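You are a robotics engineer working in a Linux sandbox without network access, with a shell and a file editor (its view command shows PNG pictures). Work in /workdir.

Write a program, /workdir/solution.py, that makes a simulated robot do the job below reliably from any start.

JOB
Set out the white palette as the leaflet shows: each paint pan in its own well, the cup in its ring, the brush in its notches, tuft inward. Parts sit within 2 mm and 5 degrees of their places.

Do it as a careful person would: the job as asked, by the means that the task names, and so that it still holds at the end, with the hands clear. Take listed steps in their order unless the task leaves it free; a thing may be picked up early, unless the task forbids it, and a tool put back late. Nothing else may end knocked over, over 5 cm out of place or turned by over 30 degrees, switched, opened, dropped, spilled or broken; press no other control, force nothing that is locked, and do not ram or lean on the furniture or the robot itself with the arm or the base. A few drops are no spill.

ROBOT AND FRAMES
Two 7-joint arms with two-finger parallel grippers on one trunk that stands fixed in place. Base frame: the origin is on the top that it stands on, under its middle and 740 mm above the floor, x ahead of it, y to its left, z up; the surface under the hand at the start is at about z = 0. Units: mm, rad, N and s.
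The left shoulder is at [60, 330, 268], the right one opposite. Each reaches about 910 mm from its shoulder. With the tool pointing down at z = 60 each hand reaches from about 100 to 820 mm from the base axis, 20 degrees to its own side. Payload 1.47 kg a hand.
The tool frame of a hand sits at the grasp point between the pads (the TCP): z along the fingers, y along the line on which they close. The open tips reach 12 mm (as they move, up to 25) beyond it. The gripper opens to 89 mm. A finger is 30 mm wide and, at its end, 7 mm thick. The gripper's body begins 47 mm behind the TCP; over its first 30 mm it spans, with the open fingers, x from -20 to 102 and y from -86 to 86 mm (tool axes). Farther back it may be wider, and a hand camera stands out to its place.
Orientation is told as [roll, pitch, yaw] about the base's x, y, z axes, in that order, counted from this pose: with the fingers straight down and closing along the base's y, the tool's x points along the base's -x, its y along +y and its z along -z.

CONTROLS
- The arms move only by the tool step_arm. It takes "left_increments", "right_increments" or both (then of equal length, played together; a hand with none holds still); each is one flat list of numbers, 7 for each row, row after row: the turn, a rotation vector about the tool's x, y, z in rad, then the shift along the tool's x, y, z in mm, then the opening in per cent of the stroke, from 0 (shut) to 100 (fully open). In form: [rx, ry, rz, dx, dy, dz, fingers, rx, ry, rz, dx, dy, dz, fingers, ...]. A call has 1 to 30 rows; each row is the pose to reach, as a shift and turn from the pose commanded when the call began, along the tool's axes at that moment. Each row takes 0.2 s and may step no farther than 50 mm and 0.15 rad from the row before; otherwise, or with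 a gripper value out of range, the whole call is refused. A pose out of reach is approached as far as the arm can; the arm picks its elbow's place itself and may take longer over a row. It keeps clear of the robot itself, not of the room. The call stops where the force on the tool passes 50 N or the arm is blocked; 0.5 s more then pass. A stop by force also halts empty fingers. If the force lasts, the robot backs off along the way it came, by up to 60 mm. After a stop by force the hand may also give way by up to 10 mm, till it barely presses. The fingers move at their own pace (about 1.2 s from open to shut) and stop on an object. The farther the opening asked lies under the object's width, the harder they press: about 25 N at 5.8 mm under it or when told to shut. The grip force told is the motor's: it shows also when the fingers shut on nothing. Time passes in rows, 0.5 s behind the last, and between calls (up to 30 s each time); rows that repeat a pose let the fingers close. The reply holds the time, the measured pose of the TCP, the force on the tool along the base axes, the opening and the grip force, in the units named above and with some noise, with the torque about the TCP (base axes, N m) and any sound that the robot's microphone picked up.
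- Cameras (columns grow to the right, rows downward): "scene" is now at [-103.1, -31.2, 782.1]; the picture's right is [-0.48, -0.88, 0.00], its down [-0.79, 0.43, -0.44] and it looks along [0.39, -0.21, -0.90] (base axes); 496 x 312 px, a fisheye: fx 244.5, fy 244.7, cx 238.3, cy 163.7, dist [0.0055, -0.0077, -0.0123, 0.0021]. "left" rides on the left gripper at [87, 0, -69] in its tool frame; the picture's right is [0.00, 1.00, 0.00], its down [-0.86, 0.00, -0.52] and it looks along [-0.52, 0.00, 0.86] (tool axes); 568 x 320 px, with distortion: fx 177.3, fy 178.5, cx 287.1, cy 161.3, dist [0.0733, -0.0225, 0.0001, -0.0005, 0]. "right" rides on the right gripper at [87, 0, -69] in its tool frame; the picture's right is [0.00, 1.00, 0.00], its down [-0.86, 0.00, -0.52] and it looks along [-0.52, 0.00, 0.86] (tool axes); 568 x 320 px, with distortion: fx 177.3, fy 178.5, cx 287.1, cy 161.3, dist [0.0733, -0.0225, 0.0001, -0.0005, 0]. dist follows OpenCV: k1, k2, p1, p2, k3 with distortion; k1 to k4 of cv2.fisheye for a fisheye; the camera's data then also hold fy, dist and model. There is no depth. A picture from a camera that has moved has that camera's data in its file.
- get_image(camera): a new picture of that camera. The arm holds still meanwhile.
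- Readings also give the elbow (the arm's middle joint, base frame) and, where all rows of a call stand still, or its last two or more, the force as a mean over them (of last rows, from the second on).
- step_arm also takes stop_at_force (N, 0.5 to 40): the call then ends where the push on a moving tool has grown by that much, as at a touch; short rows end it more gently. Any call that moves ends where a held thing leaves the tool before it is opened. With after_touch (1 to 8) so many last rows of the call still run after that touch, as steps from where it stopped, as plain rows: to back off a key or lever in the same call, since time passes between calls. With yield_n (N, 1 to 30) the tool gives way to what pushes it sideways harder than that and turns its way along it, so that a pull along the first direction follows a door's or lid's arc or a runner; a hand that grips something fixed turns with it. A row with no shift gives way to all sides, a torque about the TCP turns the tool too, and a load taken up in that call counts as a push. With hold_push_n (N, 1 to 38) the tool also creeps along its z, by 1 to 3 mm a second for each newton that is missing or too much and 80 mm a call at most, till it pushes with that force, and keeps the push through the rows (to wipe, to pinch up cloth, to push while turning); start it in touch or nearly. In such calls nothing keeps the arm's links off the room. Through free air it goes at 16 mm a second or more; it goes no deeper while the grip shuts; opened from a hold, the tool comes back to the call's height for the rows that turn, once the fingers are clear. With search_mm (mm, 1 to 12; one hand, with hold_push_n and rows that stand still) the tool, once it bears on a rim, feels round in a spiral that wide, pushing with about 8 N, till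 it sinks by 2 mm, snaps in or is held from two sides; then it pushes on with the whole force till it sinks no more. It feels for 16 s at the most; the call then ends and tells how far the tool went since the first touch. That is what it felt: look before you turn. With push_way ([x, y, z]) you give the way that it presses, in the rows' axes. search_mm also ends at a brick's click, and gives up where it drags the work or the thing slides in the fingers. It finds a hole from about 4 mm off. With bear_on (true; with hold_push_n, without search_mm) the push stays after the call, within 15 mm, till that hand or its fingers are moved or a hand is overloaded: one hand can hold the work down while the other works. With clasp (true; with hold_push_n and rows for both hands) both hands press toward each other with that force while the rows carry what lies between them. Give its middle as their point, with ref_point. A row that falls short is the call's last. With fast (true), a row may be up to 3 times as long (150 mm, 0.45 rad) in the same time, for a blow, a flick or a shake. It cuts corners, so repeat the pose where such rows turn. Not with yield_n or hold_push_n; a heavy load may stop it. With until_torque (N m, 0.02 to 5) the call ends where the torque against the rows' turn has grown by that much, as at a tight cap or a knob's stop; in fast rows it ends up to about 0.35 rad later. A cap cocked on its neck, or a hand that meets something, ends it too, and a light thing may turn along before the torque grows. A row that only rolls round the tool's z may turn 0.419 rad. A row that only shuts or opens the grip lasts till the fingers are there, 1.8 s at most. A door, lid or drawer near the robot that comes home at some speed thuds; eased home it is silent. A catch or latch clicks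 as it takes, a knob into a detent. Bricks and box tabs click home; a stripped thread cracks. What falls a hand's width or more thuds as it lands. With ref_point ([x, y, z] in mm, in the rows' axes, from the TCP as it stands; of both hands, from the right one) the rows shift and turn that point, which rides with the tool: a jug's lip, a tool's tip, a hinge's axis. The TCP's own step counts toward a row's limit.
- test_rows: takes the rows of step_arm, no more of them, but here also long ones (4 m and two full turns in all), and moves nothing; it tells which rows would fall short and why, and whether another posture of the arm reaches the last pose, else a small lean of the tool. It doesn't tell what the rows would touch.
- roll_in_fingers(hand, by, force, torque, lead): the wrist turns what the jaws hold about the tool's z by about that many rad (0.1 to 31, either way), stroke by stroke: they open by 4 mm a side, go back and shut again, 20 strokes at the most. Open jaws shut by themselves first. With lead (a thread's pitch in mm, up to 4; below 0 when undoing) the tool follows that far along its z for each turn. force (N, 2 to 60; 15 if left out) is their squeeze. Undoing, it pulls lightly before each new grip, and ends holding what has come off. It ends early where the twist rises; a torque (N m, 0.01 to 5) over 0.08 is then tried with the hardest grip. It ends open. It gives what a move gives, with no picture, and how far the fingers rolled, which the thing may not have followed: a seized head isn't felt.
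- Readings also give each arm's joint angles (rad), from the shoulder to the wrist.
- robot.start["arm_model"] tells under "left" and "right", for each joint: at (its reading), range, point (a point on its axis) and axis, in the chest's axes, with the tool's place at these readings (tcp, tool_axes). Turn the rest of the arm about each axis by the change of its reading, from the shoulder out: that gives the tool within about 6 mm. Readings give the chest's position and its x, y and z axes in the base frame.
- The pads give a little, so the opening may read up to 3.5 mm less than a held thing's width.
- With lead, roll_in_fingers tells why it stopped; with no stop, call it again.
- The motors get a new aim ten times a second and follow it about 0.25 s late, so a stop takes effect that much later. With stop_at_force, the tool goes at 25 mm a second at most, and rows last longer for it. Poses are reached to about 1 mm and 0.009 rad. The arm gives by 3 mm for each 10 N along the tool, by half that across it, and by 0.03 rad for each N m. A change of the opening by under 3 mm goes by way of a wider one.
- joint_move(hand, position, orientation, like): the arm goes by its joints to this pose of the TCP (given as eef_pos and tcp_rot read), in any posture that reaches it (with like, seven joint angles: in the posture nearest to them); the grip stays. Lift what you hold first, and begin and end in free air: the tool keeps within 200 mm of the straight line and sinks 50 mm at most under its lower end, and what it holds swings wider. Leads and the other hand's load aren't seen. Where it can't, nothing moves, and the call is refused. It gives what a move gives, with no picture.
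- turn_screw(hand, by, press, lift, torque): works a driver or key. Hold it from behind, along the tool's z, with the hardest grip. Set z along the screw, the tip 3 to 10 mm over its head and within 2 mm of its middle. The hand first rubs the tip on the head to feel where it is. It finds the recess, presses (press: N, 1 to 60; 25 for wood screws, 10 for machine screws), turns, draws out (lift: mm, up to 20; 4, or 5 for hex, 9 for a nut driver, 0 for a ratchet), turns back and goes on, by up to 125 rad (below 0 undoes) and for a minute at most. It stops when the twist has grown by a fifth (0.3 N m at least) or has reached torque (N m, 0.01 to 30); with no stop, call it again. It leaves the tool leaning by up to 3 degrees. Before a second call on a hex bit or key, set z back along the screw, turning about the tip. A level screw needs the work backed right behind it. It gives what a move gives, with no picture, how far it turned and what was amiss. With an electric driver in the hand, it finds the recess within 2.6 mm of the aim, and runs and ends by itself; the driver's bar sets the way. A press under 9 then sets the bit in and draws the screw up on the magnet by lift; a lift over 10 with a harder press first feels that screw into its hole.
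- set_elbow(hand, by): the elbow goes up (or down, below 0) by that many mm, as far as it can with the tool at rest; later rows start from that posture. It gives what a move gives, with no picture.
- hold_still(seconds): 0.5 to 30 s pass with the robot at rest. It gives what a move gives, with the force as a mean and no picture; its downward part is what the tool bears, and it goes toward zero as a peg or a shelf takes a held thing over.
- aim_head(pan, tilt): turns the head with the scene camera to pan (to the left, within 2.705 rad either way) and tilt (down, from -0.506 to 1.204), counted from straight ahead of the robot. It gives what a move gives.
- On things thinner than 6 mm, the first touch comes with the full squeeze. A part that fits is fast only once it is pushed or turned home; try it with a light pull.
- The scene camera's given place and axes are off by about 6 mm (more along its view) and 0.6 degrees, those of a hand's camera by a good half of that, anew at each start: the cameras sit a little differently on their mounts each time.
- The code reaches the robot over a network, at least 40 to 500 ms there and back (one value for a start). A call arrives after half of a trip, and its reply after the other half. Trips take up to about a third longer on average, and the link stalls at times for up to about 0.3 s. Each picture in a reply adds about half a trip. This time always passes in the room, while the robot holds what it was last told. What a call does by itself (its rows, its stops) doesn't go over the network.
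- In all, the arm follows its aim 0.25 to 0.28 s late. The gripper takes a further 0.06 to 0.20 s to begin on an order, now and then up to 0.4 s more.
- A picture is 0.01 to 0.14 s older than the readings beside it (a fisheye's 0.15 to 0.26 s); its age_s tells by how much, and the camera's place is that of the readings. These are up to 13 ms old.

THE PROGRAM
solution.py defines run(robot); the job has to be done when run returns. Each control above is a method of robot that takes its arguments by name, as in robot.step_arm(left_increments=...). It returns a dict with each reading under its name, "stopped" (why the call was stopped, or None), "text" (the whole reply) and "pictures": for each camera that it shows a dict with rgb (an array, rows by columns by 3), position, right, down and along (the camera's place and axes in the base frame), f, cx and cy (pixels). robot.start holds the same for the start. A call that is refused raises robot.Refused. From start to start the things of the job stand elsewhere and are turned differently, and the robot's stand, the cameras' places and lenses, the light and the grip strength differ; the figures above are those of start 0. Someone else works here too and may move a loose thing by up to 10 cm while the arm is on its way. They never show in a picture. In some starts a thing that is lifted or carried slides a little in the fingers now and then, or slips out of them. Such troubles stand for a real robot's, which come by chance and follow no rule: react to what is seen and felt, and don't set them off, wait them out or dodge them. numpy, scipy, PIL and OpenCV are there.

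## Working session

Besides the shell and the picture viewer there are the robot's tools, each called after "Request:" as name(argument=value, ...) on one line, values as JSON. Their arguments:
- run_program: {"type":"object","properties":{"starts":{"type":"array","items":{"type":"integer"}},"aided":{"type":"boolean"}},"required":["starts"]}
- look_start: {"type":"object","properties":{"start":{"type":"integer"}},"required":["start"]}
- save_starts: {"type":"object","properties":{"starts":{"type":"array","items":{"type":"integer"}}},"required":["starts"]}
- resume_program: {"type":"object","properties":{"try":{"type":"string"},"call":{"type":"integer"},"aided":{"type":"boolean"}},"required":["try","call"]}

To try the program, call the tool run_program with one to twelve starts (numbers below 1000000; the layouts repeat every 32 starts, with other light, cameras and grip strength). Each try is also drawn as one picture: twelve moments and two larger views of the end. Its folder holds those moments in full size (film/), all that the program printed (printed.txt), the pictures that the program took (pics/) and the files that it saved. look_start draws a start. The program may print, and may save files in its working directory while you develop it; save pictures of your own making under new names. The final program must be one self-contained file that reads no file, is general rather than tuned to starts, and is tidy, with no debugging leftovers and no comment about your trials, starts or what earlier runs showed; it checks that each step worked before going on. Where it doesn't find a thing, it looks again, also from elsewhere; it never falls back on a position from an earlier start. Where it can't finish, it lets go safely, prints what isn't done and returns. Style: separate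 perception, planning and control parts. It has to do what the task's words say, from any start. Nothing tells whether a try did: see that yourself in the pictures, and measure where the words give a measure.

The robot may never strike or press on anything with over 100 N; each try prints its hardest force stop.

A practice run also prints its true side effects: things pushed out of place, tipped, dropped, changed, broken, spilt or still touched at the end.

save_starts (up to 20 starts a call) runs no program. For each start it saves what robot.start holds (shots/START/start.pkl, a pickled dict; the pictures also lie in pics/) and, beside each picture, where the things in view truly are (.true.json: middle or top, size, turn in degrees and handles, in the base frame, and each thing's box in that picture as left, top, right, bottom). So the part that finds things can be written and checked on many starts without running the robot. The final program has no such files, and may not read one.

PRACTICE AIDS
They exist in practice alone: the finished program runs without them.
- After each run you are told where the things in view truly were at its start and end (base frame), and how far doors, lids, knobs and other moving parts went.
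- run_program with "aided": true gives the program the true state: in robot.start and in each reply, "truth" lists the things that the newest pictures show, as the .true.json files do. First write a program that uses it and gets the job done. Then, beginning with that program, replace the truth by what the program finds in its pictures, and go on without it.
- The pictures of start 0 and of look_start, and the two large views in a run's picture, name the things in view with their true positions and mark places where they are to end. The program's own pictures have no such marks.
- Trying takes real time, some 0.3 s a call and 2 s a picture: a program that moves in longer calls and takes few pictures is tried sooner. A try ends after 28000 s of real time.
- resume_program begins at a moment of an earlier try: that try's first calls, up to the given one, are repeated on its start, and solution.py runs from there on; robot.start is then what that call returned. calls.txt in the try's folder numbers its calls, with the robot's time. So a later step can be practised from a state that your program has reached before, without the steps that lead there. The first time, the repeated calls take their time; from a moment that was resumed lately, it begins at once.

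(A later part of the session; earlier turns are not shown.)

```bash
cd /workdir && cat src/p4*.py
```

```text
# ======================================================================================
# Planning
# ======================================================================================

SWIVELS = (0.0, 0.45, 0.9, -0.45, -0.9)
LEANS = (0, 12, -12, 25, -25, 35, 45, 55)
HOVER = 55.0            # height of the hand over a grip while it travels and looks
APPROACH_PLAY = 14.0    # how much wider than a part the fingers are when they come
RELEASE_PLAY = 6.0      # and when they leave
COLUMN_RADIUS = 79.0    # of an arm's foot, with the margin that the robot keeps from itself


def finger_balls(opening):
    """Spheres that cover the fingers, in the tool's frame."""
    inner, tip = opening / 2, tip_depth(opening)
    balls = [(x, inner + 3.5, tip - back, 3.8) for x in (-12, -4, 4, 12) for back in (3.5, 12)]
    balls += [(x, inner + 6, tip - back, 7) for x in (-9, 0, 9) for back in (24, 38)]
    return np.vstack([balls, np.array(balls) * [1, -1, 1, 1]])


def gripper_balls(opening):
    """Spheres that cover the knuckles, the gripper's body and the camera."""
    return np.array([(0, side * y, z, radius) for side in (-1, 1)
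                     for y, z, radius in [(opening / 2 + 14, -36, 17), (opening / 4 + 32, -62, 24), (20, -105, 40)]]
                    + [(87, 0, -72, 22), (55, 0, -100, 18)])


def carry_balls(frames, balls):
    """Spheres moved by each of several frames."""
    centres = balls[:, :3] @ frames[:, :3, :3].transpose(0, 2, 1) + frames[:, None, :3, 3]
    return np.dstack([centres, np.broadcast_to(balls[:, 3], centres.shape[:2])])


def ball_gaps(balls, others):
    """The least distance between two sets of spheres, for each posture."""
    distances = norm(balls[..., :, None, :3] - others[..., None, :, :3], axis=-1)
    return (distances - balls[..., :, None, 3] - others[..., None, :, 3]).min(axis=(-1, -2))


class Arm:
    """Kinematics and shape of one arm; its methods take many postures at once."""

    def __init__(self, hand, start):
        model = start["arm_model"][hand]
        chest, tool = np.eye(4), np.eye(4)
        chest[:3, :3], chest[:3, 3] = np.transpose(start["chest axes"]), start["chest position"]
        tool[:3, :3], tool[:3, 3] = np.transpose(model["tool_axes"]), model["tcp"]
        self.side = 1 if hand == "left" else -1
        self.at, self.range = np.array(model["at"]), np.array(model["range"])
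        self.points, self.axes = carry(chest, model["point"]), unit(np.array(model["axis"])) @ chest[:3, :3].T
        self.tool = chest @ tool
        self.base = self.points[0] * [1, 1, 0]
        self.column = Solid(drum(COLUMN_RADIUS, 0, 150) + self.base)
        self.link_of, self.shape = self.model_balls()

    def model_balls(self):
        """Spheres that cover the links in the model's posture, and the link of each."""
        _, shoulder, upper_end, elbow, wrist, _, flange = self.points
        across_shoulder, across_elbow, across_wrist = self.axes[[1, 3, 5]] * self.side
        upper, down = unit(upper_end - shoulder), self.tool[:3, 2]
        fore = self.axes[4] * np.sign(self.axes[4] @ (wrist - elbow))
        links = [[(self.base + [0, 0, z], 55) for z in (40, 85, 130, 175, 220)],
                 [(shoulder + 5 * across_shoulder, 62)],
                 [(shoulder - 62 * across_shoulder, 58), (shoulder + 70 * upper - 45 * across_shoulder, 55),
                  (shoulder + 140 * upper, 55), (shoulder + 210 * upper, 50)],
                 [(elbow, 55)],
                 [(elbow + 55 * across_elbow, 50), (wrist - 282 * fore + 35 * across_elbow, 48), (wrist - 222 * fore, 48)],
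                 [(wrist - 162 * fore, 46), (wrist - 102 * fore, 44), (wrist - 45 * fore - 20 * across_wrist, 38),
                  (wrist - 35 * across_wrist, 42)],
                 [(wrist + 30 * across_wrist, 42), *[(flange - back * down, 45) for back in (95, 45, 0)]]]
        return (np.array([index for index, link in enumerate(links) for _ in link]),
                np.array([(*centre, radius) for link in links for centre, radius in link]))

    def motions(self, joints):
        """How each link has moved from the model's posture: postures x 8 x 4 x 4."""
        turns = Rotation.from_rotvec(((joints - self.at)[..., None] * self.axes).reshape(-1, 3)).as_matrix()
        motions = np.tile(np.eye(4), (len(joints), 8, 1, 1))
        motions[:, 1:, :3, :3] = turns.reshape(-1, 7, 3, 3)
        motions[:, 1:, :3, 3] = self.points - np.einsum("njab,jb->nja", motions[:, 1:, :3, :3], self.points)
        for link in range(2, 8):
            motions[:, link] = motions[:, link - 1] @ motions[:, link]
        return motions

    def tools(self, joints):
        return self.motions(joints)[:, 7] @ self.tool

    def balls(self, joints, opening):
        """Spheres on the links, then on the gripper without its fingers."""
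        motions = self.motions(joints)
        links = np.einsum("nmab,mb->nma", motions[:, self.link_of, :3], np.c_[self.shape[:, :3], np.ones(len(self.shape))])
        links = np.dstack([links, np.broadcast_to(self.shape[:, 3], links.shape[:2])])
        return np.hstack([links, carry_balls(motions[:, 7] @ self.tool, gripper_balls(opening))])

    def own_gaps(self, balls):
        """How far wrist and gripper keep from the arm's column and upper part."""
        return ball_gaps(balls[:, np.searchsorted(self.link_of, 6):], balls[:, :np.searchsorted(self.link_of, 3)])

    def refine(self, tools, joints, rounds=14):
        """Postures near the given ones that reach the tool poses with the third joint kept; NaN for none."""
        joints = np.array(joints, float)
        for _ in range(rounds):
            motions = self.motions(joints)
            reached = motions[:, 7] @ self.tool
            axes = np.einsum("njab,jb->nja", motions[:, :7, :3, :3], self.axes)
            points = np.einsum("njab,jb->nja", motions[:, :7, :3, :3], self.points) + motions[:, :7, :3, 3]
            slopes = np.dstack([np.cross(axes, reached[:, None, :3, 3] - points), 200 * axes])
            slopes[:, 2] = 0
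            turn = Rotation.from_matrix(tools[:, :3, :3] @ reached[:, :3, :3].transpose(0, 2, 1)).as_rotvec()
            error = np.hstack([tools[:, :3, 3] - reached[:, :3, 3], 200 * turn])
            step = (slopes @ np.linalg.solve(slopes.transpose(0, 2, 1) @ slopes + 30 * np.eye(6), error[..., None]))[..., 0]
            joints += step / np.maximum(1, abs(step).max(axis=1, keepdims=True) / 0.5)
        joints[:, 6] = (joints[:, 6] + np.pi) % (2 * np.pi) - np.pi
        return joints, (norm(error, axis=1) < 1) & (self.slack(joints) > 0.07) & (joints[:, 3] > 0.65)

    def slack(self, joints):
        return np.minimum(joints - self.range[:, 0], self.range[:, 1] - joints).min(axis=1)

    def postures(self, tools):
        """For each tool pose a posture at each swivel of the elbow, and whether it reaches the pose."""
        wrists = tools[:, :3, 3] - 247 * tools[:, :3, 2] - self.base
        azimuths = np.arctan2(wrists[:, 1], wrists[:, 0])
        yaws = np.arctan2(tools[:, 0, 1], -tools[:, 1, 1])
        seeds = np.tile([0, 0.1, 0, 2.2, 0, 0.85, 0.0], (len(tools), 1))
        seeds[:, 0], seeds[:, 6] = -self.side * azimuths, -self.side * (azimuths - yaws)
        found = {0.0: self.refine(tools, seeds)}
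        for swivel in SWIVELS[1:]:
            step = np.sign(swivel) * SWIVELS[1]
            found[swivel] = self.refine(tools, found[swivel - step][0] + [-step, 0, step, 0, 0, 0, 0], 9)
        return tuple(np.stack(values, axis=1) for values in zip(*found.values()))

    def over_table(self, radius, azimuth, height):
        """An upright tool pose about the arm's base with the wrist in the middle of its range."""
        return pose(*self.base, azimuth) @ pose(radius, 0, height, 180) @ TOOL_DOWN


@dataclass
class Stance:
    """A pose of a tool with the posture that holds it."""
    hand: str
    tool: np.ndarray
    joints: np.ndarray
    cost: float = 0.0


@dataclass
class Grip:
    """A way to hold a part, and the stances above where it is taken and where it is put."""
    width: float
    hold: np.ndarray        # the tool's pose in the part's frame
    take: Stance
    put: Stance = None

    @property
    def cost(self):
        return self.take.cost + self.put.cost


def holding(kind, yaw, width, lean, tips, shift=0.0):
    """The tool's pose in a part's frame, with the lowest corner of the fingers at the height tips."""
    tool = pose(yaw=yaw, pitch=lean) @ TOOL_DOWN
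    downhill = np.sign(lean)
    corner = carry(tool, [-15 * downhill, 0, tip_depth(width)])
    ahead = downhill * (np.interp(abs(lean), [0, 12, 25, 45, 55], [15, 8, 3.4, 0, -1]) + shift)
    tool[:3, 3] = carry(pose(kind.grip_x, 0, tips - 0.7 * abs(downhill), yaw), [ahead, 0, 0]) - corner
    return tool


def square_ways(kind):
    """Yaw, width, shift and cost of the grips that leave no doubt how a part lies in the fingers."""
    return [(yaw, width, 0, 0) for yaw, width in kind.grips]


def rough_ways(kind):
    """The same for grips that only serve to fetch a pan out of a corner: off its middle, or across its corners."""
    if kind is not PAN:
        return []
    return [(yaw, np.ptp(carry(pose(yaw=-yaw), PAN.shape)[:, 1]), shift, 1 + shift / 4 + 3 * abs(np.sin(np.radians(2 * yaw))))
            for yaw in range(0, 180, 15) for shift in (-4, 0, 4, 8)]


def looking(target, distance, yaw, elevation):
    """The tool's pose at which its camera looks at a point."""
    tool = pose(yaw=yaw, pitch=elevation - 90 + CAMERA_SLANT) @ TOOL_DOWN
    sight = np.array([-np.sin(np.radians(CAMERA_SLANT)), 0, np.cos(np.radians(CAMERA_SLANT))])
    tool[:3, 3] = target - carry(tool, CAMERA_MOUNT + distance * sight)
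    return tool


def crowding(gap, least, scale):
    """The cost of a gap: endless below the least one, and fading beyond it."""
    return np.where(gap < least, np.inf, 4 * np.exp(-np.maximum(gap - least, 0) / scale))


class Planner:
    """Chooses hands, grips, postures and routes that keep clear of all that is known."""

    def __init__(self, start, scene):
        self.scene = scene
        self.arms = {hand: Arm(hand, start) for hand in HANDS}
        self.failed = []    # (hand, tool pose) that the robot could not take up
        self.random = np.random.default_rng(0)

    @staticmethod
    def other(hand):
        return HANDS[1 - HANDS.index(hand)]

    def arm_gaps(self, hand, balls, low):
        """How far an arm's moving spheres keep from the room, the low obstacles and the arm itself."""
        arm = self.arms[hand]
        moving = balls[:, np.searchsorted(arm.link_of, 2):]
        fixed = gaps(self.scene.room.solids + HEAD_POST + [TABLE] + low, moving).min(axis=1)
        return np.minimum(fixed, arm.own_gaps(balls))

    def rests(self, hand):
        """Stances in which a hand can wait, high over the table."""
        arm = self.arms[hand]
        tools = np.array([arm.over_table(radius, azimuth * arm.side, 370)
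                          for azimuth in (0, 35, 70, 105, -30) for radius in (300, 200)])
        joints, valid = arm.postures(tools)
        pairs = np.argwhere(valid & (np.abs(SWIVELS) != SWIVELS[1]))
        clear = self.arm_gaps(hand, arm.balls(joints[tuple(pairs.T)], STROKE), [])
        return [Stance(hand, tools[i], joints[i, j], 0.05 * i + abs(SWIVELS[j]) + float(crowding(gap, 0, 20)))
                for (i, j), gap in zip(pairs, clear) if gap >= min(30, clear.max())]

    def stances(self, hand, tools, opening, lift=0.0, without=None, floor=0.0):
        """For each tool pose the best stance, lift above it; its cost is endless if there is none.

        The fingers may touch what is no higher than the floor, and the thing named as without.
        """
        arm, other = self.arms[hand], self.arms[self.other(hand)]
        low = self.scene.solids(without) + [arm.column, other.column]
        near_fingers = [solid for solid in low + self.scene.room.solids + HEAD_POST if solid.high[2] > floor + 1]
        tool_costs = crowding(gaps(near_fingers, carry_balls(tools, finger_balls(opening))).min(axis=1), 0.5, 2.5)
        tool_costs[[any(failed == hand and is_near(tool, pose_, 8, 8) for failed, pose_ in self.failed)
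                    for tool in raised(tools, lift)]] = np.inf
        joints, valid = arm.postures(tools)
        rows, columns = np.nonzero(valid & np.isfinite(tool_costs)[:, None])
        costs = np.full(valid.shape, np.inf)
        if len(rows):
            below = joints[rows, columns]
            above, reached = arm.refine(raised(tools[rows], lift), below, 6)
            waiting = other.balls(np.array([rest.joints for rest in self.rests(self.other(hand))]), STROKE)
            balls = [arm.balls(postures, opening) for postures in (below, above)]
            gap = np.minimum(*[self.arm_gaps(hand, spheres, low) for spheres in balls])
            gap = np.minimum(gap, np.max([ball_gaps(balls[0][:, -14:], spheres[:12]) for spheres in waiting], axis=0))
            costs[rows, columns] = (crowding(gap, 5, 12) + crowding(arm.slack(below), 0, 0.08)
                                    + crowding(abs(below[:, 5]), 0, 0.1) + crowding(below[:, 3], 0.6, 0.15)
                                    + np.where(reached & (abs(above - below).max(axis=1) < 0.8), 0, np.inf))
            joints[rows, columns] = above
        costs += tool_costs[:, None] + 0.6 * np.abs(SWIVELS)
        return [Stance(hand, raised(tool, lift), joints[i, j], costs[i, j])
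                for i, (tool, j) in enumerate(zip(tools, costs.argmin(axis=1)))]

    def viewpoints(self, hand, target, distances, elevations, opening=STROKE):
        """The stances from which a hand's camera looks at a point, the easiest first."""
        tools = np.array([looking(target, distance, yaw, elevation) for distance in distances
                          for elevation in elevations for yaw in range(0, 360, 30)])
        stances = self.stances(hand, tools[tools[:, 2, 3] > 95], opening)
        return sorted((stance for stance in stances if stance.cost < 3), key=lambda stance: stance.cost)

    @staticmethod
    def effort(stance, joints):
        return 0.15 * norm(stance.joints - joints)

    @staticmethod
    def most_different(stances, visited):
        """The stance that is least like those visited, if one is unlike them all."""
        def novelty(stance):
            differences = [difference(stance.tool, other.tool) for other in visited]
            return min((distance / 3 + angle for distance, angle in differences), default=100)

        fresh = [stance for stance in stances if novelty(stance) > 30]
        return max(fresh, key=lambda stance: novelty(stance) - 25 * stance.cost, default=None)

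    def surface_under(self, frame):
        return PLATE_TOP if self.scene.is_over_palette(frame) else 0.0

    def takes(self, thing, hands, ways, tips, leans=LEANS):
        """The grips with which a thing can be taken, the easiest first."""
        kind, room, grips = thing.kind, self.scene.room, []
        floor = self.surface_under(thing.pose)
        tips = max(tips, floor + 1.5 - thing.pose[2, 3])
        for hand, (yaw, width, shift, cost) in itertools.product(hands, ways):
            opening = width + self.play(thing)
            holds = np.array([pose(yaw=turn) @ holding(kind, yaw, width, lean, tips, shift)
                              for lean in leans for turn in kind.alike])
            stances = self.stances(hand, thing.pose @ holds, opening, HOVER, thing, floor)
            landings = carry_balls(thing.pose @ holds, finger_balls(opening + 8))
            unseen = (1 - room.grid.read(room.bare, landings).mean(axis=1)) * (floor == 0 and kind is not BRUSH)
            for stance, hold, lean, doubt in zip(stances, holds, np.repeat(leans, len(kind.alike)), unseen):
                stance.cost += cost + doubt + max(lean / 12, -lean / 8)
                grips += [Grip(width, hold, stance)] if stance.cost < np.inf else []
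        return sorted(grips, key=lambda grip: grip.take.cost)

    def play(self, thing):
        return RELEASE_PLAY if self.scene.is_over_palette(thing.pose) else APPROACH_PLAY

    def put(self, hand, kind, goal, hold, width, without=None):
        """The best stance over a goal for a part that is held in a given way."""
        tools = np.array([goal @ pose(yaw=yaw) @ hold for yaw in kind.alike])
        stances = self.stances(hand, tools, width + RELEASE_PLAY, HOVER, without, self.surface_under(goal))
        return min(stances, key=lambda stance: stance.cost)

    def complete(self, grips, thing, goal):
        """Of the grips that take a thing, the one that best brings it to a goal; None if none does."""
        best, least, tried = None, np.inf, set()
        for grip in grips:
            way = (grip.take.hand, grip.width, round(grip.hold[2, 0], 2))
            if grip.take.cost < least and way not in tried:
                tried.add(way)
                put = self.put(grip.take.hand, thing.kind, goal, grip.hold, grip.width, thing)
                if grip.take.cost + put.cost < least:
                    best = Grip(grip.width, grip.hold, grip.take, put)
                    least = best.cost
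        return best

    def grip(self, thing, goal, hands):
        """The best way to bring a thing to its place in one go, or None."""
        tips = max(thing.kind.tips, PLATE_TOP + 1.5 - goal[2, 3])
        return self.complete(self.takes(thing, hands, square_ways(thing.kind), tips), thing, goal)

    def free_spots(self, kind, near):
        """Poses on the bare table with room around them, those near a point first."""
        room, grid = self.scene.room, Grid((140, -500), (460, 900), 40)
        points = grid.at(0).reshape(-1, 3)
        space = np.minimum(room.grid.read(ndimage.distance_transform_edt(room.bare) * room.grid.cell, points),
                           gaps(self.scene.solids(), np.c_[points, np.zeros(len(points))]))
        for arm in self.arms.values():
            space[norm(points - arm.base, axis=1) < 240] = 0
        points, space = points[space > 35], space[space > 35]
        order = np.argsort(norm(points[:, :2] - near[:2, 3], axis=1) - 5 * space)
        spots = [pose(*points[i, :2], kind.lying, yaw) for i in order[:12]
                 for yaw in {PAN: (0, 45), CUP: (0,), BRUSH: range(0, 360, 45)}[kind]]
        solids = self.scene.solids() + room.solids
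        return [spot for spot in spots if room.grid.read(room.bare, kind.body(spot)).all()
                and gaps(solids, carry_balls(spot[None], kind.balls)).min() > 10]

    def relay(self, thing, goal, hands):
        """A grip that brings a thing to a spot from which one of the hands can bring it to the goal."""
        kind = thing.kind
        tips = max(kind.tips, 1.5 - kind.lying)
        grips = (self.takes(thing, HANDS, square_ways(kind), tips)
                 or self.takes(thing, HANDS, rough_ways(kind), tips - 2, (0, 25, 45, 55)))
        spots = self.free_spots(kind, thing.pose)[:8] + self.free_spots(kind, goal)[:16]
        for spot in spots if grips else []:
            first = self.grip(Thing(kind, spot), goal, hands) and self.complete(grips, thing, spot)
            if first:
                return first
        return None

    def clearance(self, hand, joints, opening, load, others):
        """For postures of a travelling arm, the gap to all things, the other arm's spheres included."""
        arm = self.arms[hand]
        low = self.scene.solids() + [arm.column for arm in self.arms.values()]
        balls = arm.balls(joints, opening)
        ends = carry_balls(arm.tools(joints), np.vstack([finger_balls(opening)[::2], load]))
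        return np.min([self.arm_gaps(hand, balls, low), ball_gaps(np.hstack([balls, ends]), others) - 10,
                       ball_gaps(ends, balls[:, :np.searchsorted(arm.link_of, 3)]),
                       gaps(self.scene.room.solids + HEAD_POST + low + [LOW_CLUTTER], ends).min(axis=1)], axis=0)

    def route(self, hand, start, goal, opening, load, others):
        """Postures to pass on the way from one to another; None if there is no free way."""
        arm = self.arms[hand]
        wanted = min(18.0, self.clearance(hand, np.array([start, goal]), opening, load, others).min() - 2)

        def least_gaps(pairs):
            ways = [np.linspace(a, b, 3 + int(abs(b - a).max() / 0.15 + abs(b - a)[:4].max() / 0.07)) for a, b in pairs]
            gap = self.clearance(hand, np.vstack(ways), opening, load, others)
            return np.minimum.reduceat(gap, np.cumsum([0] + [len(way) for way in ways[:-1]]))

        def best_way(nodes):
            pairs = np.array(list(itertools.combinations(range(len(nodes)), 2)))
            gap = np.full((len(nodes),) * 2, np.inf)
            gap[tuple(pairs.T)] = gap[tuple(pairs.T[::-1])] = least_gaps(nodes[pairs])
            heights = arm.tools(nodes)[:, 2, 3]
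            lengths = (0.3 + cdist(nodes, nodes) + np.maximum.outer(heights, heights) / 150
                       + np.maximum(wanted - gap, 0) ** 2)
            previous, way = dijkstra(lengths, indices=0, return_predecessors=True)[1], [1]
            while way[0]:
                way.insert(0, previous[way[0]])
            return list(nodes[way[1:]]) if gap[way[:-1], way[1:]].min() > min(wanted - 3, 6) else None

        if least_gaps([(start, goal)])[0] >= wanted:
            return [goal]
        for scatter in (0, 8, 14):
            nodes = [start, goal]
            for end in (start, goal):
                for postures, count in [(self.stopovers(arm, end), 7), (self.detours(arm, end, 12 * scatter), scatter)]:
                    if len(postures):
                        nodes += list(postures[self.clearance(hand, postures, opening, load, others) > wanted - 3][:count])
            if way := best_way(np.array(nodes)):
                return way
        return None

    @staticmethod
    def shifted(arm, joints, shifts, swivels=0.0):
        """Postures near a given one that hold the tool shifted, but turned the same."""
        tools = np.tile(arm.tools(joints[None]), (len(shifts), 1, 1))
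        tools[:, :3, 3] += shifts
        postures, valid = arm.refine(tools, joints + np.outer(swivels * np.ones(len(shifts)), [-1, 0, 1, 0, 0, 0, 0]))
        return postures[valid & (abs(postures - joints)[:, 6] < 2)]

    def backed_off(self, hand, joints, opening):
        """A posture with the hand farther from an arm's foot if it is close to one, or else the same."""
        arm = self.arms[hand]
        tool = arm.tools(joints[None])
        balls = carry_balls(tool, np.vstack([finger_balls(opening), gripper_balls(opening)]))
        for foot in self.arms.values():
            if gaps([foot.column], balls).min() < 20:
                return next(iter(self.shifted(arm, joints, [40 * unit((tool[0, :3, 3] - foot.base) * [1, 1, 0])])), joints)
        return joints

    def stopovers(self, arm, joints):
        """Postures higher up, and nearer to the middle of the arm's reach."""
        position = arm.tools(joints[None])[0, :3, 3]
        outward = (position - arm.base) * [1, 1, 0]
        shifts = [unit(outward) * radius - outward + [0, 0, rise]
                  for radius in (norm(outward), 310) for rise in (30, 110, max(370 - position[2], 0))]
        folded = [joints[0] + joints[2], -0.6, 0, 2.15, 0, 1.6, joints[6]]
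        return np.vstack([self.shifted(arm, joints, shifts), folded])

    def detours(self, arm, joints, count):
        """Postures scattered above and around a given one."""
        if not count:
            return []
        shifts = self.random.uniform([-120, -250, 0], [300, 250, 200], (count, 3)) * self.random.uniform(0.2, 1, (count, 1))
        return self.shifted(arm, joints, shifts, self.random.normal(0, 0.4, count))
```

```bash
cd /workdir && sed -n 1,290p src/p5*.py
```

```text
# ======================================================================================
# Control
# ======================================================================================

PUSH = 7.0      # N with which a part is pressed home
GIVE = 0.3      # mm by which the arm gives for each N
HOPS = [(0, 0), (1.6, 0), (-1.6, 0), (0, 1.4), (0, -1.4), (3.2, 0), (-3.2, 0)]


class Setback(Exception):
    """A step did not work out; it is to be planned and tried anew."""


class Slip(Exception):
    """A part has left the fingers."""


class Lost(Exception):
    """A part is nowhere to be seen."""


@dataclass
class Load:
    """A part in a hand."""
    name: str
    thing: Thing
    width: float
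    pose: np.ndarray    # in the tool's frame


class Rig:
    """The robot's calls and its latest readings."""

    def __init__(self, robot):
        self.robot, self.readings = robot, robot.start
        self.lenses = {hand: np.zeros(len(LENS_SPREAD)) for hand in HANDS}
        self.fingers = dict.fromkeys(HANDS, STROKE)
        self.loads = dict.fromkeys(HANDS)
        self.last_known = {}    # where each part was last seen or held

    def tool(self, hand):
        return twist(self.readings[f"{hand}_eef_pos"],
                     Rotation.from_euler("xyz", self.readings[f"{hand}_tcp_rot"]).as_rotvec()) @ TOOL_DOWN

    def joints(self, hand):
        return np.array(self.readings[f"{hand}_joint angles"])

    def opening(self, hand):
        return self.readings[f"{hand}_gripper_width"]

    def call(self, control, **arguments):
        """Runs a control that moves something; tells whether it ran to its end."""
        try:
            self.readings = getattr(self.robot, control)(**arguments)
        except self.robot.Refused as refusal:
            raise Setback(f"{control} was refused: {refusal}") from None
        for hand, load in self.loads.items():
            if load and not self.is_holding(hand, load.thing.kind, load.width):
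                self.loads[hand], self.last_known[load.name] = None, self.tool(hand)
                raise Slip("it left the fingers")
        return not self.readings["stopped"]

    def is_holding(self, hand, kind, width):
        least = min(across for _, across in kind.grips)
        return least - 4.5 < self.opening(hand) < width + 3 and "left the tool" not in str(self.readings["stopped"])

    def rows(self, hand, goal, step, pause):
        """Rows that lead in a straight line from the tool's measured pose to a goal."""
        change = inv(self.tool(hand)) @ goal
        change = np.r_[Rotation.from_matrix(change[:3, :3]).as_rotvec(), change[:3, 3]]
        count = int(np.clip(np.ceil(max(norm(change[:3]) / 0.1, norm(change[3:]) / step)), 1, 30 - pause))
        shares = np.minimum(np.arange(1, count + pause + 1) / count, 1)
        rows = np.c_[np.outer(shares, change), np.full(len(shares), 100 * self.fingers[hand] / STROKE)]
        return {f"{hand}_increments": rows.ravel().tolist()}

    def glide(self, hand, goal, step=20.0, pause=1, **options):
        return self.call("step_arm", **self.rows(hand, goal, step, pause), **options)

    def can_glide(self, hand, goal):
        return "fall short" not in self.robot.test_rows(**self.rows(hand, goal, 20, 0))["text"]

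    def rise(self, hand, height, step=20.0):
        return self.glide(hand, raised(self.tool(hand), height), step, 0)

    def press(self, hand):
        """Presses straight down and gives way sideways; gives the pose reached, and takes the push off again."""
        tool = self.tool(hand)
        self.glide(hand, tool, pause=8, hold_push_n=PUSH, yield_n=1, push_way=(-tool[2, :3]).tolist())
        pressed = self.tool(hand)
        debug('press', self.readings[hand + '_ft_force'], self.readings['stopped'])
        self.rise(hand, PUSH * GIVE)
        return pressed

    def set_fingers(self, hand, opening):
        self.fingers[hand] = opening
        self.glide(hand, self.tool(hand), pause=2)

    def swing(self, hand, tool, joints):
        orientation = Rotation.from_matrix((tool @ TOOL_DOWN)[:3, :3]).as_euler("xyz")
        return self.call("joint_move", hand=hand, position=tool[:3, 3].tolist(),
                         orientation=orientation.tolist(), like=joints.tolist())

    def view(self, camera, picture=None):
        picture = picture or self.robot.get_image(camera=camera)["pictures"][camera]
        if camera not in HANDS:
            return View(picture)
        tool, load = self.tool(camera), self.loads[camera]
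        return View(picture, self.lenses[camera], tool, self.opening(camera),
                    [load.thing.kind.body(tool @ load.pose)] if load else [])


class Worker:
    """Does the job step by step, and checks each step by sight and touch."""

    def __init__(self, robot):
        self.rig, self.scene = Rig(robot), Scene()
        self.planner = Planner(robot.start, self.scene)
        self.calibrated = []

    # ---- Moving ----------------------------------------------------------------------

    def arm_balls(self, hand, joints):
        arm = self.planner.arms[hand]
        return np.hstack([arm.balls(joints, self.rig.opening(hand)),
                          carry_balls(arm.tools(joints), np.array([[0, 0, 0, 45]]))])

    def refuse(self, stance, why):
        """Gives up a stance, so that the next plan does without it."""
        self.planner.failed.append((stance.hand, stance.tool))
        raise Setback(why)

    def follow_route(self, stance):
        """Takes an arm to a stance, round all obstacles and the other arm as it stands."""
        rig, hand, other = self.rig, stance.hand, Planner.other(stance.hand)
        arm, load = self.planner.arms[hand], rig.loads[hand]
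        held = carry_balls(load.pose[None], load.thing.kind.balls)[0] if load else np.zeros((0, 4))
        here = rig.joints(hand)
        start, goal = (self.planner.backed_off(hand, joints, rig.opening(hand)) for joints in (here, stance.joints))
        way = self.planner.route(hand, start, goal, rig.opening(hand), held, self.arm_balls(other, rig.joints(other)[None]))
        if way is None:
            self.refuse(stance, "no free way was found")
        postures = [start]
        for joints in way:
            pieces = int(np.ceil(max(abs(joints - postures[-1]) / [0.8, 0.8, 0.8, 0.8, 1.5, 1.5, 3.2]) + 1e-6))
            postures += list(np.linspace(postures[-1], joints, pieces + 1)[1:])
        tools = arm.tools(np.array(postures))
        moves = [functools.partial(rig.swing, hand, *pair) for pair in zip(tools[1:], postures[1:])]
        if start is not here:
            moves.insert(0, functools.partial(rig.glide, hand, tools[0]))
        if goal is stance.joints:
            moves[-1] = functools.partial(rig.swing, hand, stance.tool, goal)
        else:
            moves.append(functools.partial(rig.glide, hand, stance.tool))
        try:
            if not all(move() for move in moves):
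                raise Setback(f"the arm was stopped: {rig.readings['stopped']}")
        except Setback as setback:
            self.refuse(stance, str(setback))

    def travel(self, stance):
        """Takes an arm to a stance, after the other one has made room."""
        rig, hand, other = self.rig, stance.hand, Planner.other(stance.hand)
        arm = self.planner.arms[hand]
        lowest, _ = arm.refine(raised(stance.tool, -HOVER)[None], stance.joints[None], 6)
        ends = self.arm_balls(hand, np.vstack([rig.joints(hand), stance.joints, lowest]))
        swept = self.arm_balls(hand, np.linspace(rig.joints(hand), stance.joints, 8))

        def hindrance(joints):
            waiting = self.arm_balls(other, joints[None])
            return (np.maximum(70 - ball_gaps(ends, waiting).min(), 0) / 10
                    + np.clip(40 - ball_gaps(swept, waiting).min(), 0, 60) / 30)

        rest = min(self.planner.rests(other), key=lambda rest: rest.cost + hindrance(rest.joints))
        if rig.tool(other)[2, 3] < 300 or hindrance(rig.joints(other)) > rest.cost + hindrance(rest.joints) + 0.3:
            self.follow_route(rest)
        self.follow_route(stance)

    def park(self):
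        for hand in sorted(HANDS, key=lambda hand: self.rig.tool(hand)[2, 3]):
            self.follow_route(min(self.planner.rests(hand), key=lambda rest: rest.cost))

    def settle(self, hand, goal):
        """Brings the tool to a pose as exactly as it can."""
        for _ in range(2):
            tool = self.rig.tool(hand)
            if apart(tool, goal) < 0.3 and is_near(tool, goal, 1.5, 0.7):
                break
            if not self.rig.glide(hand, goal, 4, stop_at_force=4):
                raise Setback("the hand met something")

    # ---- Looking ---------------------------------------------------------------------

    def look(self, hand, for_parts=True):
        """Takes a picture with a hand's camera and brings the scene up to date."""
        scene, view = self.scene, self.rig.view(hand)
        if hand in self.calibrated:
            scene.follow_palette(view)
            scene.room.add(view)
        if for_parts:
            scene.find_parts(view)
        return view

    def look_at(self, target, distances, elevations=(90, 70), hands=HANDS):
        """Brings the camera that gets there most easily over a point; gives its hand, or None."""
        stances = [stance for hand in hands
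                   for stance in self.planner.viewpoints(hand, target, distances, elevations, self.rig.opening(hand))]
        for stance in sorted(stances, key=lambda stance: stance.cost + self.planner.effort(stance, self.rig.joints(stance.hand)))[:3]:
            with contextlib.suppress(Setback):
                self.travel(stance)
                return stance.hand
        return None

    def lookouts(self, xs, spacing):
        return [np.array([x, y, 0.0]) for x in xs for y in np.arange(self.scene.room.left - 170, -520, -spacing)]

    def survey(self):
        """Maps the room, finds the palette, calibrates the cameras on it and finds the parts."""
        rig, scene = self.rig, self.scene
        for camera, picture in rig.robot.start["pictures"].items():
            scene.room.add(rig.view(camera, picture))
        for hand in HANDS:
            rig.rise(hand, max(350 - rig.tool(hand)[2, 3], 0), 40)
        scene.room.add(rig.view("scene"))
        self.park()
        for pan in (0.7, -0.6, 0.0):
            rig.call("aim_head", pan=pan, tilt=1.0)
            scene.room.add(rig.view("scene"))
        views = []
        for target in self.lookouts([250], 210):
            hand = self.look_at(target, (400,))
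            if hand:
                views.append((hand, rig.view(hand)))
                scene.room.add(views[-1][1])
        for _, view in sorted(views, key=lambda pair: abs(pair[1].origin[1] - 100)):
            if scene.find_palette(view, free_lens=True):
                break
        if scene.palette is None:
            self.search_palette(pose(250))
        for hand in sorted(HANDS, key=lambda hand: norm(self.planner.arms[hand].base - scene.palette[:3, 3])):
            views += [(hand, view) for view in self.calibrate(hand)]
        if not self.calibrated:
            raise Setback("no camera could be calibrated on the palette")
        for hand, view in sorted(views, key=lambda pair: pair[0] in self.calibrated):
            scene.find_parts(view)
        scene.room.rebuild()

    def calibrate(self, hand):
        """Corrects a hand's camera by pictures of the palette from several sides; gives those pictures."""
        rig, scene = self.rig, self.scene
        views, visited = [], []
        for _ in range(10):
            stances = self.planner.viewpoints(hand, carry(scene.palette, [0, 0, PLATE_TOP]), (185, 260), (90, 62))
            stance = self.planner.most_different(stances, visited)
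            if stance is None or len(views) == 5:
                break
            visited.append(stance)
            try:
                self.travel(stance)
            except Setback:
                continue
            view = rig.view(hand)
            scene.room.add(view)
            fit = fit_palette(views + [view], scene.palette, scene, (8, 6, 4, 3, 2, 1.5), free_lens=True)
            if fit.holds:
                views.append(view)
                rig.lenses[hand][:] = fit.lens
                scene.move_palette(fit.pose)
            else:
                before = scene.palette
                if scene.find_palette(view, free_lens=True) and (len(views) < 2 or not is_near(before, scene.palette, 10, 3)):
                    views, visited = [view], [stance]
                else:
                    scene.move_palette(before)
        if len(views) >= 4:
            self.calibrated.append(hand)
        return views

    def search(self, around, is_found, hands=HANDS):
        """Looks over the table, first where something was last known to be, until it is found."""
        def nearest_first(targets):
            return sorted(targets, key=lambda target: norm(target[:2] - around[:2, 3]))

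        for targets, distances in [([around[:3, 3] * [1, 1, 0]], (260, 330)),
                                   (nearest_first(self.lookouts([250], 210)), (400,)),
                                   (nearest_first(self.lookouts([90, 420], 170)), (260, 330))]:
            for target in targets:
                hand = self.look_at(target, distances, hands=hands)
                if hand and is_found(hand):
                    return True
        return False
```

```bash
cd /workdir && sed -n 291,540p src/p5*.py; cat dev_tail.py; cat lib.py; cat rep.py
```

```text
    def search_palette(self, around, hands=HANDS):
        def is_found(hand):
            if hand in self.calibrated:
                return self.look(hand, for_parts=False).palette is not None
            return self.scene.find_palette(self.rig.view(hand), free_lens=True)

        if not self.search(around, is_found, hands):
            raise Setback("the palette was not found")

    def locate(self, name):
        """The loose thing of this name; it is searched for unless it is known."""
        scene = self.scene

        def is_found(hand):
            view = self.look(hand)
            guess = None if name in scene.named() else scene.find_on_palette(name, view)
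            if guess is not None:
                if fit := scene.fit_on_palette(name, self.views_around(guess[:3, 3]), guess, AT_ANY_HEIGHT):
                    scene.note_on_palette(name, fit)
            return name in scene.named()

        if name not in scene.named() and not self.search(self.rig.last_known.get(name, scene.palette), is_found):
            raise Lost("it was not found")
        self.rig.last_known[name] = scene.named()[name].pose
        return scene.named()[name]

    # ---- Taking ----------------------------------------------------------------------

    def take(self, name, thing, grip):
        rig, scene, hand = self.rig, self.scene, grip.take.hand
        play = self.planner.play(thing)
        rig.set_fingers(hand, grip.width + play)
        self.travel(grip.take)
        planned = thing.pose
        view = self.look(hand)
        if scene.named().get(name) is not thing or not scene.measure(thing, view):
            raise Setback("it is no longer there")
        if not is_near(planned, thing.pose, 6, 8):
            raise Setback("it is not where it was")
        goal = thing.pose @ grip.hold
        if not rig.can_glide(hand, goal):
            self.refuse(grip.take, "the grip is out of reach")
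        if not (rig.glide(hand, raised(goal, 12), 10, 0, stop_at_force=4) and rig.glide(hand, goal, 4, stop_at_force=4)):
            self.refuse(grip.take, "the fingers met something")
        if not is_near(rig.tool(hand), goal, 2.5, 2):
            self.refuse(grip.take, "the hand did not get there")
        rig.set_fingers(hand, 0)
        if not rig.is_holding(hand, thing.kind, grip.width):
            rig.set_fingers(hand, grip.width + play)
            scene.things.remove(thing)
            self.refuse(grip.take, "the fingers did not close on it")
        scene.pick_up(thing)
        rig.loads[hand] = Load(name, thing, grip.width, squared(inv(rig.tool(hand)) @ thing.pose, inv(grip.hold)))
        rig.rise(hand, HOVER, 15)

    # ---- Putting ---------------------------------------------------------------------

    def let_go(self, hand):
        rig, load = self.rig, self.rig.loads[hand]
        rig.loads[hand], rig.last_known[load.name] = None, rig.tool(hand)
        rig.set_fingers(hand, load.width + RELEASE_PLAY)
        rig.rise(hand, HOVER, 10)

    def put_down(self, stance):
        """Sets the held part on the table under a stance, where it is loose again."""
        rig, hand = self.rig, stance.hand
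        load = rig.loads[hand]
        self.travel(stance)
        view = self.look(hand)
        spot = raised(stance.tool, -HOVER) @ load.pose
        if not view.shows_bare(load.thing.kind.body(spot) * [1, 1, 0]):
            self.refuse(stance, "the spot for it is taken")
        if rig.glide(hand, raised(stance.tool, 8 - HOVER), 10, 0, stop_at_force=4):
            rig.glide(hand, raised(stance.tool, -4 - HOVER), 1.5, 0, stop_at_force=3)
        lying = rig.tool(hand) @ load.pose
        load.thing.pose = pose(*lying[:2, 3], load.thing.kind.lying, yaw_of(lying))
        self.scene.things.append(load.thing)
        self.let_go(hand)

    def put_aside(self, hand):
        """Sets the held part on the nearest free spot of the table."""
        load = self.rig.loads[hand]
        kind = load.thing.kind
        for spot in self.planner.free_spots(kind, self.rig.tool(hand)):
            stance = self.planner.put(hand, kind, spot, inv(load.pose), load.width)
            if stance.cost < np.inf:
                return self.put_down(stance)
        self.rig.glide(hand, raised(self.rig.tool(hand), -self.rig.tool(hand)[2, 3]), 15, 0, stop_at_force=3)
        self.let_go(hand)

    def aim(self, hand, name):
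        """Looks at the palette; gives the tool's pose that seats the held part, or None."""
        load = self.rig.loads[hand]
        view = self.look(hand, for_parts=False)
        if view.palette is not None:
            return turned_like(load.thing.kind, self.scene.place(name), view.tool @ load.pose) @ inv(load.pose)
        return None

    def approach(self, hand, name):
        """Brings the held part just over its place, wherever the palette is by then; gives the pose that seats it."""
        rig, scene, load = self.rig, self.scene, self.rig.loads[hand]
        kind = load.thing.kind
        for _ in range(5):
            stance = self.planner.put(hand, kind, scene.place(name), inv(load.pose), load.width)
            if stance.cost == np.inf:
                raise Setback("its place cannot be reached with this grip")
            self.travel(stance)
            seat = self.aim(hand, name)
            if seat is None:
                self.search_palette(scene.palette, [hand])
            elif is_near(raised(seat, HOVER), stance.tool, 8, 6):
                if not rig.can_glide(hand, seat):
                    self.refuse(stance, "its place is out of reach")
                if not rig.glide(hand, raised(seat, kind.sink + 5), 10, stop_at_force=4):
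                    raise Setback("the way down to its place is not free")
                return seat
        raise Setback("the palette could not be made out")

    def lower(self, hand, seat, sink):
        """Lowers the held part gently from just over a seat; tells whether it has gone all the way in."""
        rig = self.rig
        self.settle(hand, raised(seat, sink + 2))
        if rig.glide(hand, raised(seat, -3), 1, 0, stop_at_force=3):
            return False
        reached = rig.tool(hand)
        debug('lower', (reached - seat)[:3, 3] @ pose(yaw=yaw_of(seat @ TOOL_DOWN))[:3, :3])
        if reached[2, 3] - seat[2, 3] > 0.6:
            reached = rig.press(hand)
            debug('pressed', (reached - seat)[:3, 3] @ pose(yaw=yaw_of(seat @ TOOL_DOWN))[:3, :3], (rig.tool(hand) - seat)[2, 3].round(1), rig.readings[hand + '_ft_force'])
        return reached[2, 3] - seat[2, 3] < 1.8

    def seat(self, hand, name):
        """Lowers the held part into its place and lets go; if it won't go in, looks again and feels around."""
        rig, kind = self.rig, KINDS[name]
        for hops in (HOPS[:1], HOPS):
            seat = self.approach(hand, name)
            for hop in hops:
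                debug('seat', name, hop)
                shift = carry(pose(yaw=yaw_of(seat @ TOOL_DOWN)), [*hop, 0])
                if self.lower(hand, pose(*shift) @ seat, kind.sink):
                    self.let_go(hand)
                    self.scene.seated.add(name)
                    return
                rig.rise(hand, kind.sink + 5, 4)
            rig.rise(hand, seat[2, 3] + HOVER - rig.tool(hand)[2, 3], 15)
        raise Setback("it does not go into its place")

    # ---- The job ---------------------------------------------------------------------

    def views_around(self, point):
        """Pictures of a point of the palette from several sides, each of which gives the palette's pose."""
        scene, views, visited = self.scene, [], []
        for _ in range(8):
            hands = [visited[-1].hand] if views else self.calibrated
            stances = [stance for hand in hands for stance in self.planner.viewpoints(
                hand, carry(scene.palette, point), (170, 230), (75, 60), self.rig.opening(hand))]
            stance = self.planner.most_different(stances, visited)
            if stance is None or len(views) == 3:
                break
            visited.append(stance)
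            with contextlib.suppress(Setback):
                self.travel(stance)
                view = self.look(stance.hand, for_parts=False)
                views += [] if view.palette is None else [view]
        if len(views) < 2:
            self.search_palette(scene.palette, self.calibrated)
            raise Setback("the palette could not be seen from two sides")
        return views

    def verify(self, name, views, spread):
        """Checks a seated part in some views, and from nearby if they leave a doubt."""
        scene = self.scene
        if not (views and scene.is_in_place(name, scene.fit_on_palette(name, views, PLACES[name], spread))):
            scene.judge(name, self.views_around(PLACES[name][:3, 3]))

    def inspect(self):
        views = self.views_around([0, 0, PLATE_TOP])
        for name in PLACES:
            if name in self.scene.seated:
                self.verify(name, views, AT_ANY_HEIGHT)

    def set_out(self, name):
        """Brings one part to its place, by way of a spot on the table if one grip can't do it."""
        scene, planner = self.scene, self.planner
        for _ in range(3):
            if name in scene.seated:
                return
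            thing = self.locate(name)
            if grip := planner.grip(thing, scene.place(name), self.calibrated):
                self.take(name, thing, grip)
                self.seat(grip.take.hand, name)
                view = self.look(grip.take.hand)
                self.verify(name, [] if view.palette is None else [view], ON_SURFACE)
            elif grip := planner.relay(thing, scene.place(name), self.calibrated):
                self.take(name, thing, grip)
                self.put_down(grip.put)
            else:
                scene.things.remove(thing)
                raise Setback("it cannot be reached where it seems to be")
        if name not in scene.seated:
            raise Setback("it is still not in its place")

    def recover(self):
        """Brings the hands up from the table and empties them."""
        for hand in HANDS:
            height = self.rig.tool(hand)[2, 3]
            if height < HOVER + 15:
                self.rig.rise(hand, HOVER + 35 - height, 10)
            if self.rig.loads[hand]:
                self.put_aside(hand)

    def persist(self, what, step, tries):
        """Runs a step again after each setback; tells whether it worked in the end."""
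        self.planner.failed.clear()
        for _ in range(tries):
            try:
                self.recover()
                step()
                return True
            except (Setback, Slip) as setback:
                print(f"{what}: {setback}")
            except Lost as loss:
                print(f"{what}: {loss}")
                break
        return False

    def work(self):
        scene = self.scene
        if self.persist("survey", self.survey, 3):
            debug('survey', self.calibrated, self.scene.palette[:2, 3], yaw_of(self.scene.palette), {h: l * [1, 1, 1, 1e3, 1e3, 1e3, 100, 1, 1] for h, l in self.rig.lenses.items()}, len(self.scene.things), [n for n in PLACES if n not in self.scene.named()])
            for _ in range(2):
                for name in PLACES:
                    self.persist(name, functools.partial(self.set_out, name), 10)
                self.persist("inspection", self.inspect, 3)
                if len(scene.seated) == len(PLACES):
                    break
        self.persist("parking", self.park, 3)
        missing = [name for name in PLACES if name not in scene.seated]
        print("Not in place: " + ", ".join(missing) if missing else "The palette is set out.")


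def run(robot):
    Worker(robot).work()


import pickle, time, traceback
np.set_printoptions(precision=1, suppress=True, linewidth=200)
_n=[0,0]
_T=[None];LIMIT=900
def debug(*a):
    open('debug.txt','a').write(f'[c{_n[0]} p{_n[1]}] '+' '.join(str(x) for x in a)+'\n')
_print=print;_S={}
def print(*a):
    debug('>>',*a)
    t=' '.join(str(x) for x in a)
    if ': ' in t and not t.startswith(('Not in','Traceback')): _S[t[:48]]=_S.get(t[:48],0)+1
    else: _print(f'[c{_n[0]} p{_n[1]}]',*a)
class Rec:
    def __init__(s,r): s.r=r;s.start=r.start;s.Refused=r.Refused
    def __getattr__(s,name):
        def f(**kw):
            _n[0]+=1
            try: rep=getattr(s.r,name)(**kw)
            except s.Refused as e:
                debug('REFUSED',name,str(e)[:30],np.array(kw.get('position',0)),np.round(kw.get('like',0),2).tolist());raise
            if name=='get_image': _T[0]=rep.get('truth')
            if name=='test_rows':
                if 'every row' not in rep['text'] and LIMIT<9000: debug('TEST',rep['text'][:300])
            elif name!='get_image':
                h=kw.get('hand') or ('left' if 'left_increments' in kw else 'right')
                dq=abs(np.array(kw['like'])-rep[h+'_joint angles']).max() if 'like' in kw else 0
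                snd=[l for l in rep['text'].split('\n') if 'sound' in l.lower() or 'heard' in l.lower()]
                open('moves.txt','a').write(f"[c{_n[0]} p{_n[1]}] t{rep['clock']} {name} {h} {rep[h+'_eef_pos']} w{rep[h+'_gripper_width']} F{rep[h+'_ft_force']} q{rep[h+'_joint angles']} dq{dq:.2f} {rep['stopped'] or ''} {snd or ''}\n")
                if dq>.3: debug('POSTURE',h,round(dq,2))
                if snd: debug('SOUND',snd)
                if _n[0]>LIMIT: raise RuntimeError('limit')
                if rep['stopped'] and kw.get('stop_at_force')!=3: debug('STOP',name,h,rep[h+'_eef_pos'],rep['stopped'][:120])
            return rep
        return f
_view=Rig.view
def _logged(self,camera,picture=None):
    v=_view(self,camera,picture);w=_W[0]
    pickle.dump(dict(cam=camera,pic=v.picture,last={k:x for k,x in self.readings.items() if k not in('pictures','arm_model')},lens=v.lens.copy(),load=v.load,held=self.loads.get(camera) and self.loads[camera].pose,
        palette=w.scene.palette,seated=set(w.scene.seated),things=[(['pan','cup','brush'][[PAN,CUP,BRUSH].index(t.kind)],t.pose,t.tones[:]) for t in w.scene.things],call=_n[0],truth=_T[0]),open('views.pkl','ab'))
    _n[1]+=1;return v
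Rig.view=_logged
_W=[None]
_take=Worker.take
def _t(self,name,thing,grip):
    debug('TAKE',name,thing.pose[:3,3],round(yaw_of(thing.pose)),grip.take.hand,'w',grip.width,'lean',round(tilt_of(grip.take.tool@TOOL_DOWN)),'cost',round(grip.take.cost,1),round(grip.put.cost,1),'things',len(self.scene.things))
    return _take(self,name,thing,grip)
Worker.take=_t
def run(robot):
    t0=time.process_time();_W[0]=Worker(Rec(robot))
    try: _W[0].work()
    except Exception: print(traceback.format_exc())
    sc=_W[0].scene;_print('; '.join(k+(f' x{n}' if n>1 else '') for k,n in _S.items()))
    if sc.palette is not None: print('palette',sc.palette[:2,3],round(yaw_of(sc.palette),1),'cpu',round(time.process_time()-t0),'clock',_W[0].rig.readings['clock'])
import glob,os
_d=os.path.dirname(os.path.abspath(__file__))
exec(compile(''.join(open(f).read() for f in sorted(glob.glob(_d+'/src/p*.py'))),'sol','exec'))
import pickle,json,time,sys
np.set_printoptions(precision=2,suppress=True,linewidth=170)
def tool_of(r,h):
    T=np.eye(4);T[:3,:3]=Rotation.from_euler('xyz',r[h+'_tcp_rot']).as_matrix();T[:3,3]=r[h+'_eef_pos'];return T@TOOL_DOWN
def logview(l,lens=None):
    h=l['cam'];return View(l['pic'],lens,tool_of(l['last'],h),l['last'][h+'_gripper_width'])
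def startviews(s):
    d=pickle.load(open(f'{_d}/shots/{s}/start.pkl','rb'));th={}
    for f in glob.glob(f'{_d}/shots/{s}/pics/*.true.json'):
        for t in json.load(open(f))['things']: th[t['name']]=t
    return d,{c:View(d['pictures'][c],None,*((tool_of(d,c),d[c+'_gripper_width']) if c!='scene' else ())) for c in d['pictures']},th
def sheet(ims,cols,out='v/a.png'):
    ims=list(ims)
    while len(ims)%cols: ims.append(ims[0]*0)
    cv2.imwrite(out,np.vstack([np.hstack(ims[i:i+cols]) for i in range(0,len(ims),cols)]))
def bgr(v,s=1): return cv2.resize(np.ascontiguousarray(v.picture['rgb'][...,::-1]),None,fx=s,fy=s,interpolation=cv2.INTER_CUBIC)
def draw(im,v,bodies,s=1,col=(0,255,255)):
    for b in bodies:
        uv=np.clip((v.project(b)+.5)*s-.5,-3000,3000);cv2.polylines(im,[cv2.convexHull(np.int32(uv*16))],True,col,1,cv2.LINE_AA,4)
def load_views(run):
    L=[]
    with open(f'{_d}/runs/{run}/views.pkl','rb') as f:
        while True:
            try: L.append(pickle.load(f))
            except EOFError: break
    for l in L:
        h=l['cam']
        l['v']=View(l['pic']) if h=='scene' else View(l['pic'],l['lens'].copy(),tool_of(l['last'],h),l['last'][h+'_gripper_width'],l['load'])
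    return L
def crop(v,pt,bodies=(),half=45,s=4,gain=1.):
    im=np.clip(bgr(v,s)*gain,0,255).astype(np.uint8)
    draw(im,v,bodies,s)
    c=np.int32(v.project(np.array(pt,float))*s);im=cv2.copyMakeBorder(im,*[half*s]*4,cv2.BORDER_CONSTANT)
    c=np.clip(c,0,[im.shape[1]-2*half*s,im.shape[0]-2*half*s])
    return im[c[1]:c[1]+2*half*s,c[0]:c[0]+2*half*s].copy()
def label(im,t): cv2.putText(im,str(t),(3,14),0,.45,(0,0,255),1,cv2.LINE_AA);return im
def debug(*a): pass
def scene_of(l):
    sc=Scene();sc.room.bare[:170,:]=True;sc.room.rebuild();sc.palette=l["palette"];sc.seated=set(l['seated'])
    sc.things=[Thing({'pan':PAN,'cup':CUP,'brush':BRUSH}[k],p,0,t) for k,p,t in l['things']];sc.rest=next((t.pose for t in sc.things if t.kind is BRUSH),None);return sc
def recalibrate(L,verbose=True):
    first=next(i for i,l in enumerate(L) if l['things']);out={}
    for h in HANDS:
        ls=[l for l in L[:first] if l['cam']==h and l['palette'] is not None][-5:]
        if len(ls)<4: continue
        lens=[l for l in L[:first+12] if l['cam']==h][-1]['lens'].copy()
        for l in ls: l['v'].lens=lens
        sc=Scene();f=fit_palette([l['v'] for l in ls],L[first]['palette'],sc,(8,6,4,3,2,1.5),True)
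        if verbose: print(h,f.holds,f.pose[:2,3],round(yaw_of(f.pose),2),f.lens*[1,1,1,1e3,1e3,1e3,100,1,1])
        for l in L:
            if l['cam']==h: l['v'].lens=f.lens
    return first
def truth(l,name):
    return next((t for t in l.get('truth') or [] if name in t['name']),None)
def replay(run,n):
    """Scene, planner and readings as they were at view n of a run."""
    L=load_views(run);l=L[n];sc=scene_of(l);sc.room=Room()
    for m in L[:n+1]:
        if m is L[0] or m['cam']=='scene' or True: sc.room.add(m['v'])
    sc.move_palette(l['palette'])
    for t in sc.things: sc.room.flat|=sc.room.grid.footprint(t.body,10)
    sc.room.rebuild()
    d=pickle.load(open(f'{_d}/shots/{int(run.split("start")[1])%32}/start.pkl','rb'))
    return L,sc,Planner(d,sc)
import sys,re,glob,pickle,numpy as np
for run in sys.argv[1:]:
  for d in sorted(glob.glob(f'/workdir/runs/{run}')):
    print('==',d.split('/')[-1]);out=[];cur=''
    for l in open(d+'/debug.txt'):
        l=re.sub(r'array|np\.float64','',l.rstrip());t=l.split('] ',1)[-1] if l.startswith('[c') else l;c=l.split(']')[0][1:]
        if t.startswith('TAKE'):
            m=re.match(r'TAKE (\w+) \[(.*?)\] (\S+) (\w+) w (\S+) lean (\d+) cost (\S+) (\S+) things (\d+)',t);out.append(cur);cur=f"{c} {m[1]} {[round(float(x)) for x in m[2].split()]} {m[4][0]} w{float(m[5]):.0f} l{m[6]}"
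        elif t.startswith('seat '): cur+=' |'+('' if '(0, 0)' in t else t[t.index('('):])
        elif t.startswith(('lower','pressed')): v=re.search(r'\[(.*?)\]',t)[1].split();cur+=(' ' if t[0]=='l' else '>')+','.join(v)
        elif t.startswith(('press ','POSTURE')): pass
        elif t.startswith('fit '):
            m=re.match(r'fit (\w+) (\d) (None|\(\(\[(.*?)\]\), \(\[(.*?)\]\), (\S+), (\w+))',t)
            cur+=f" {'FIT' if m[2]=='1' else m[1][:3]}"+(f"({','.join(m[4].split())}{'' if m[7]=='True' else ' UNCONV '+t[-50:]})" if m[4] else ' None')
        elif t.startswith('survey ['): print(c,t[:t.index('{')],t[t.rindex('}')+1:])
        else: out.append(cur);cur=c+' '+t[:130]
    print('\n'.join(x for x in out+[cur] if x))
```

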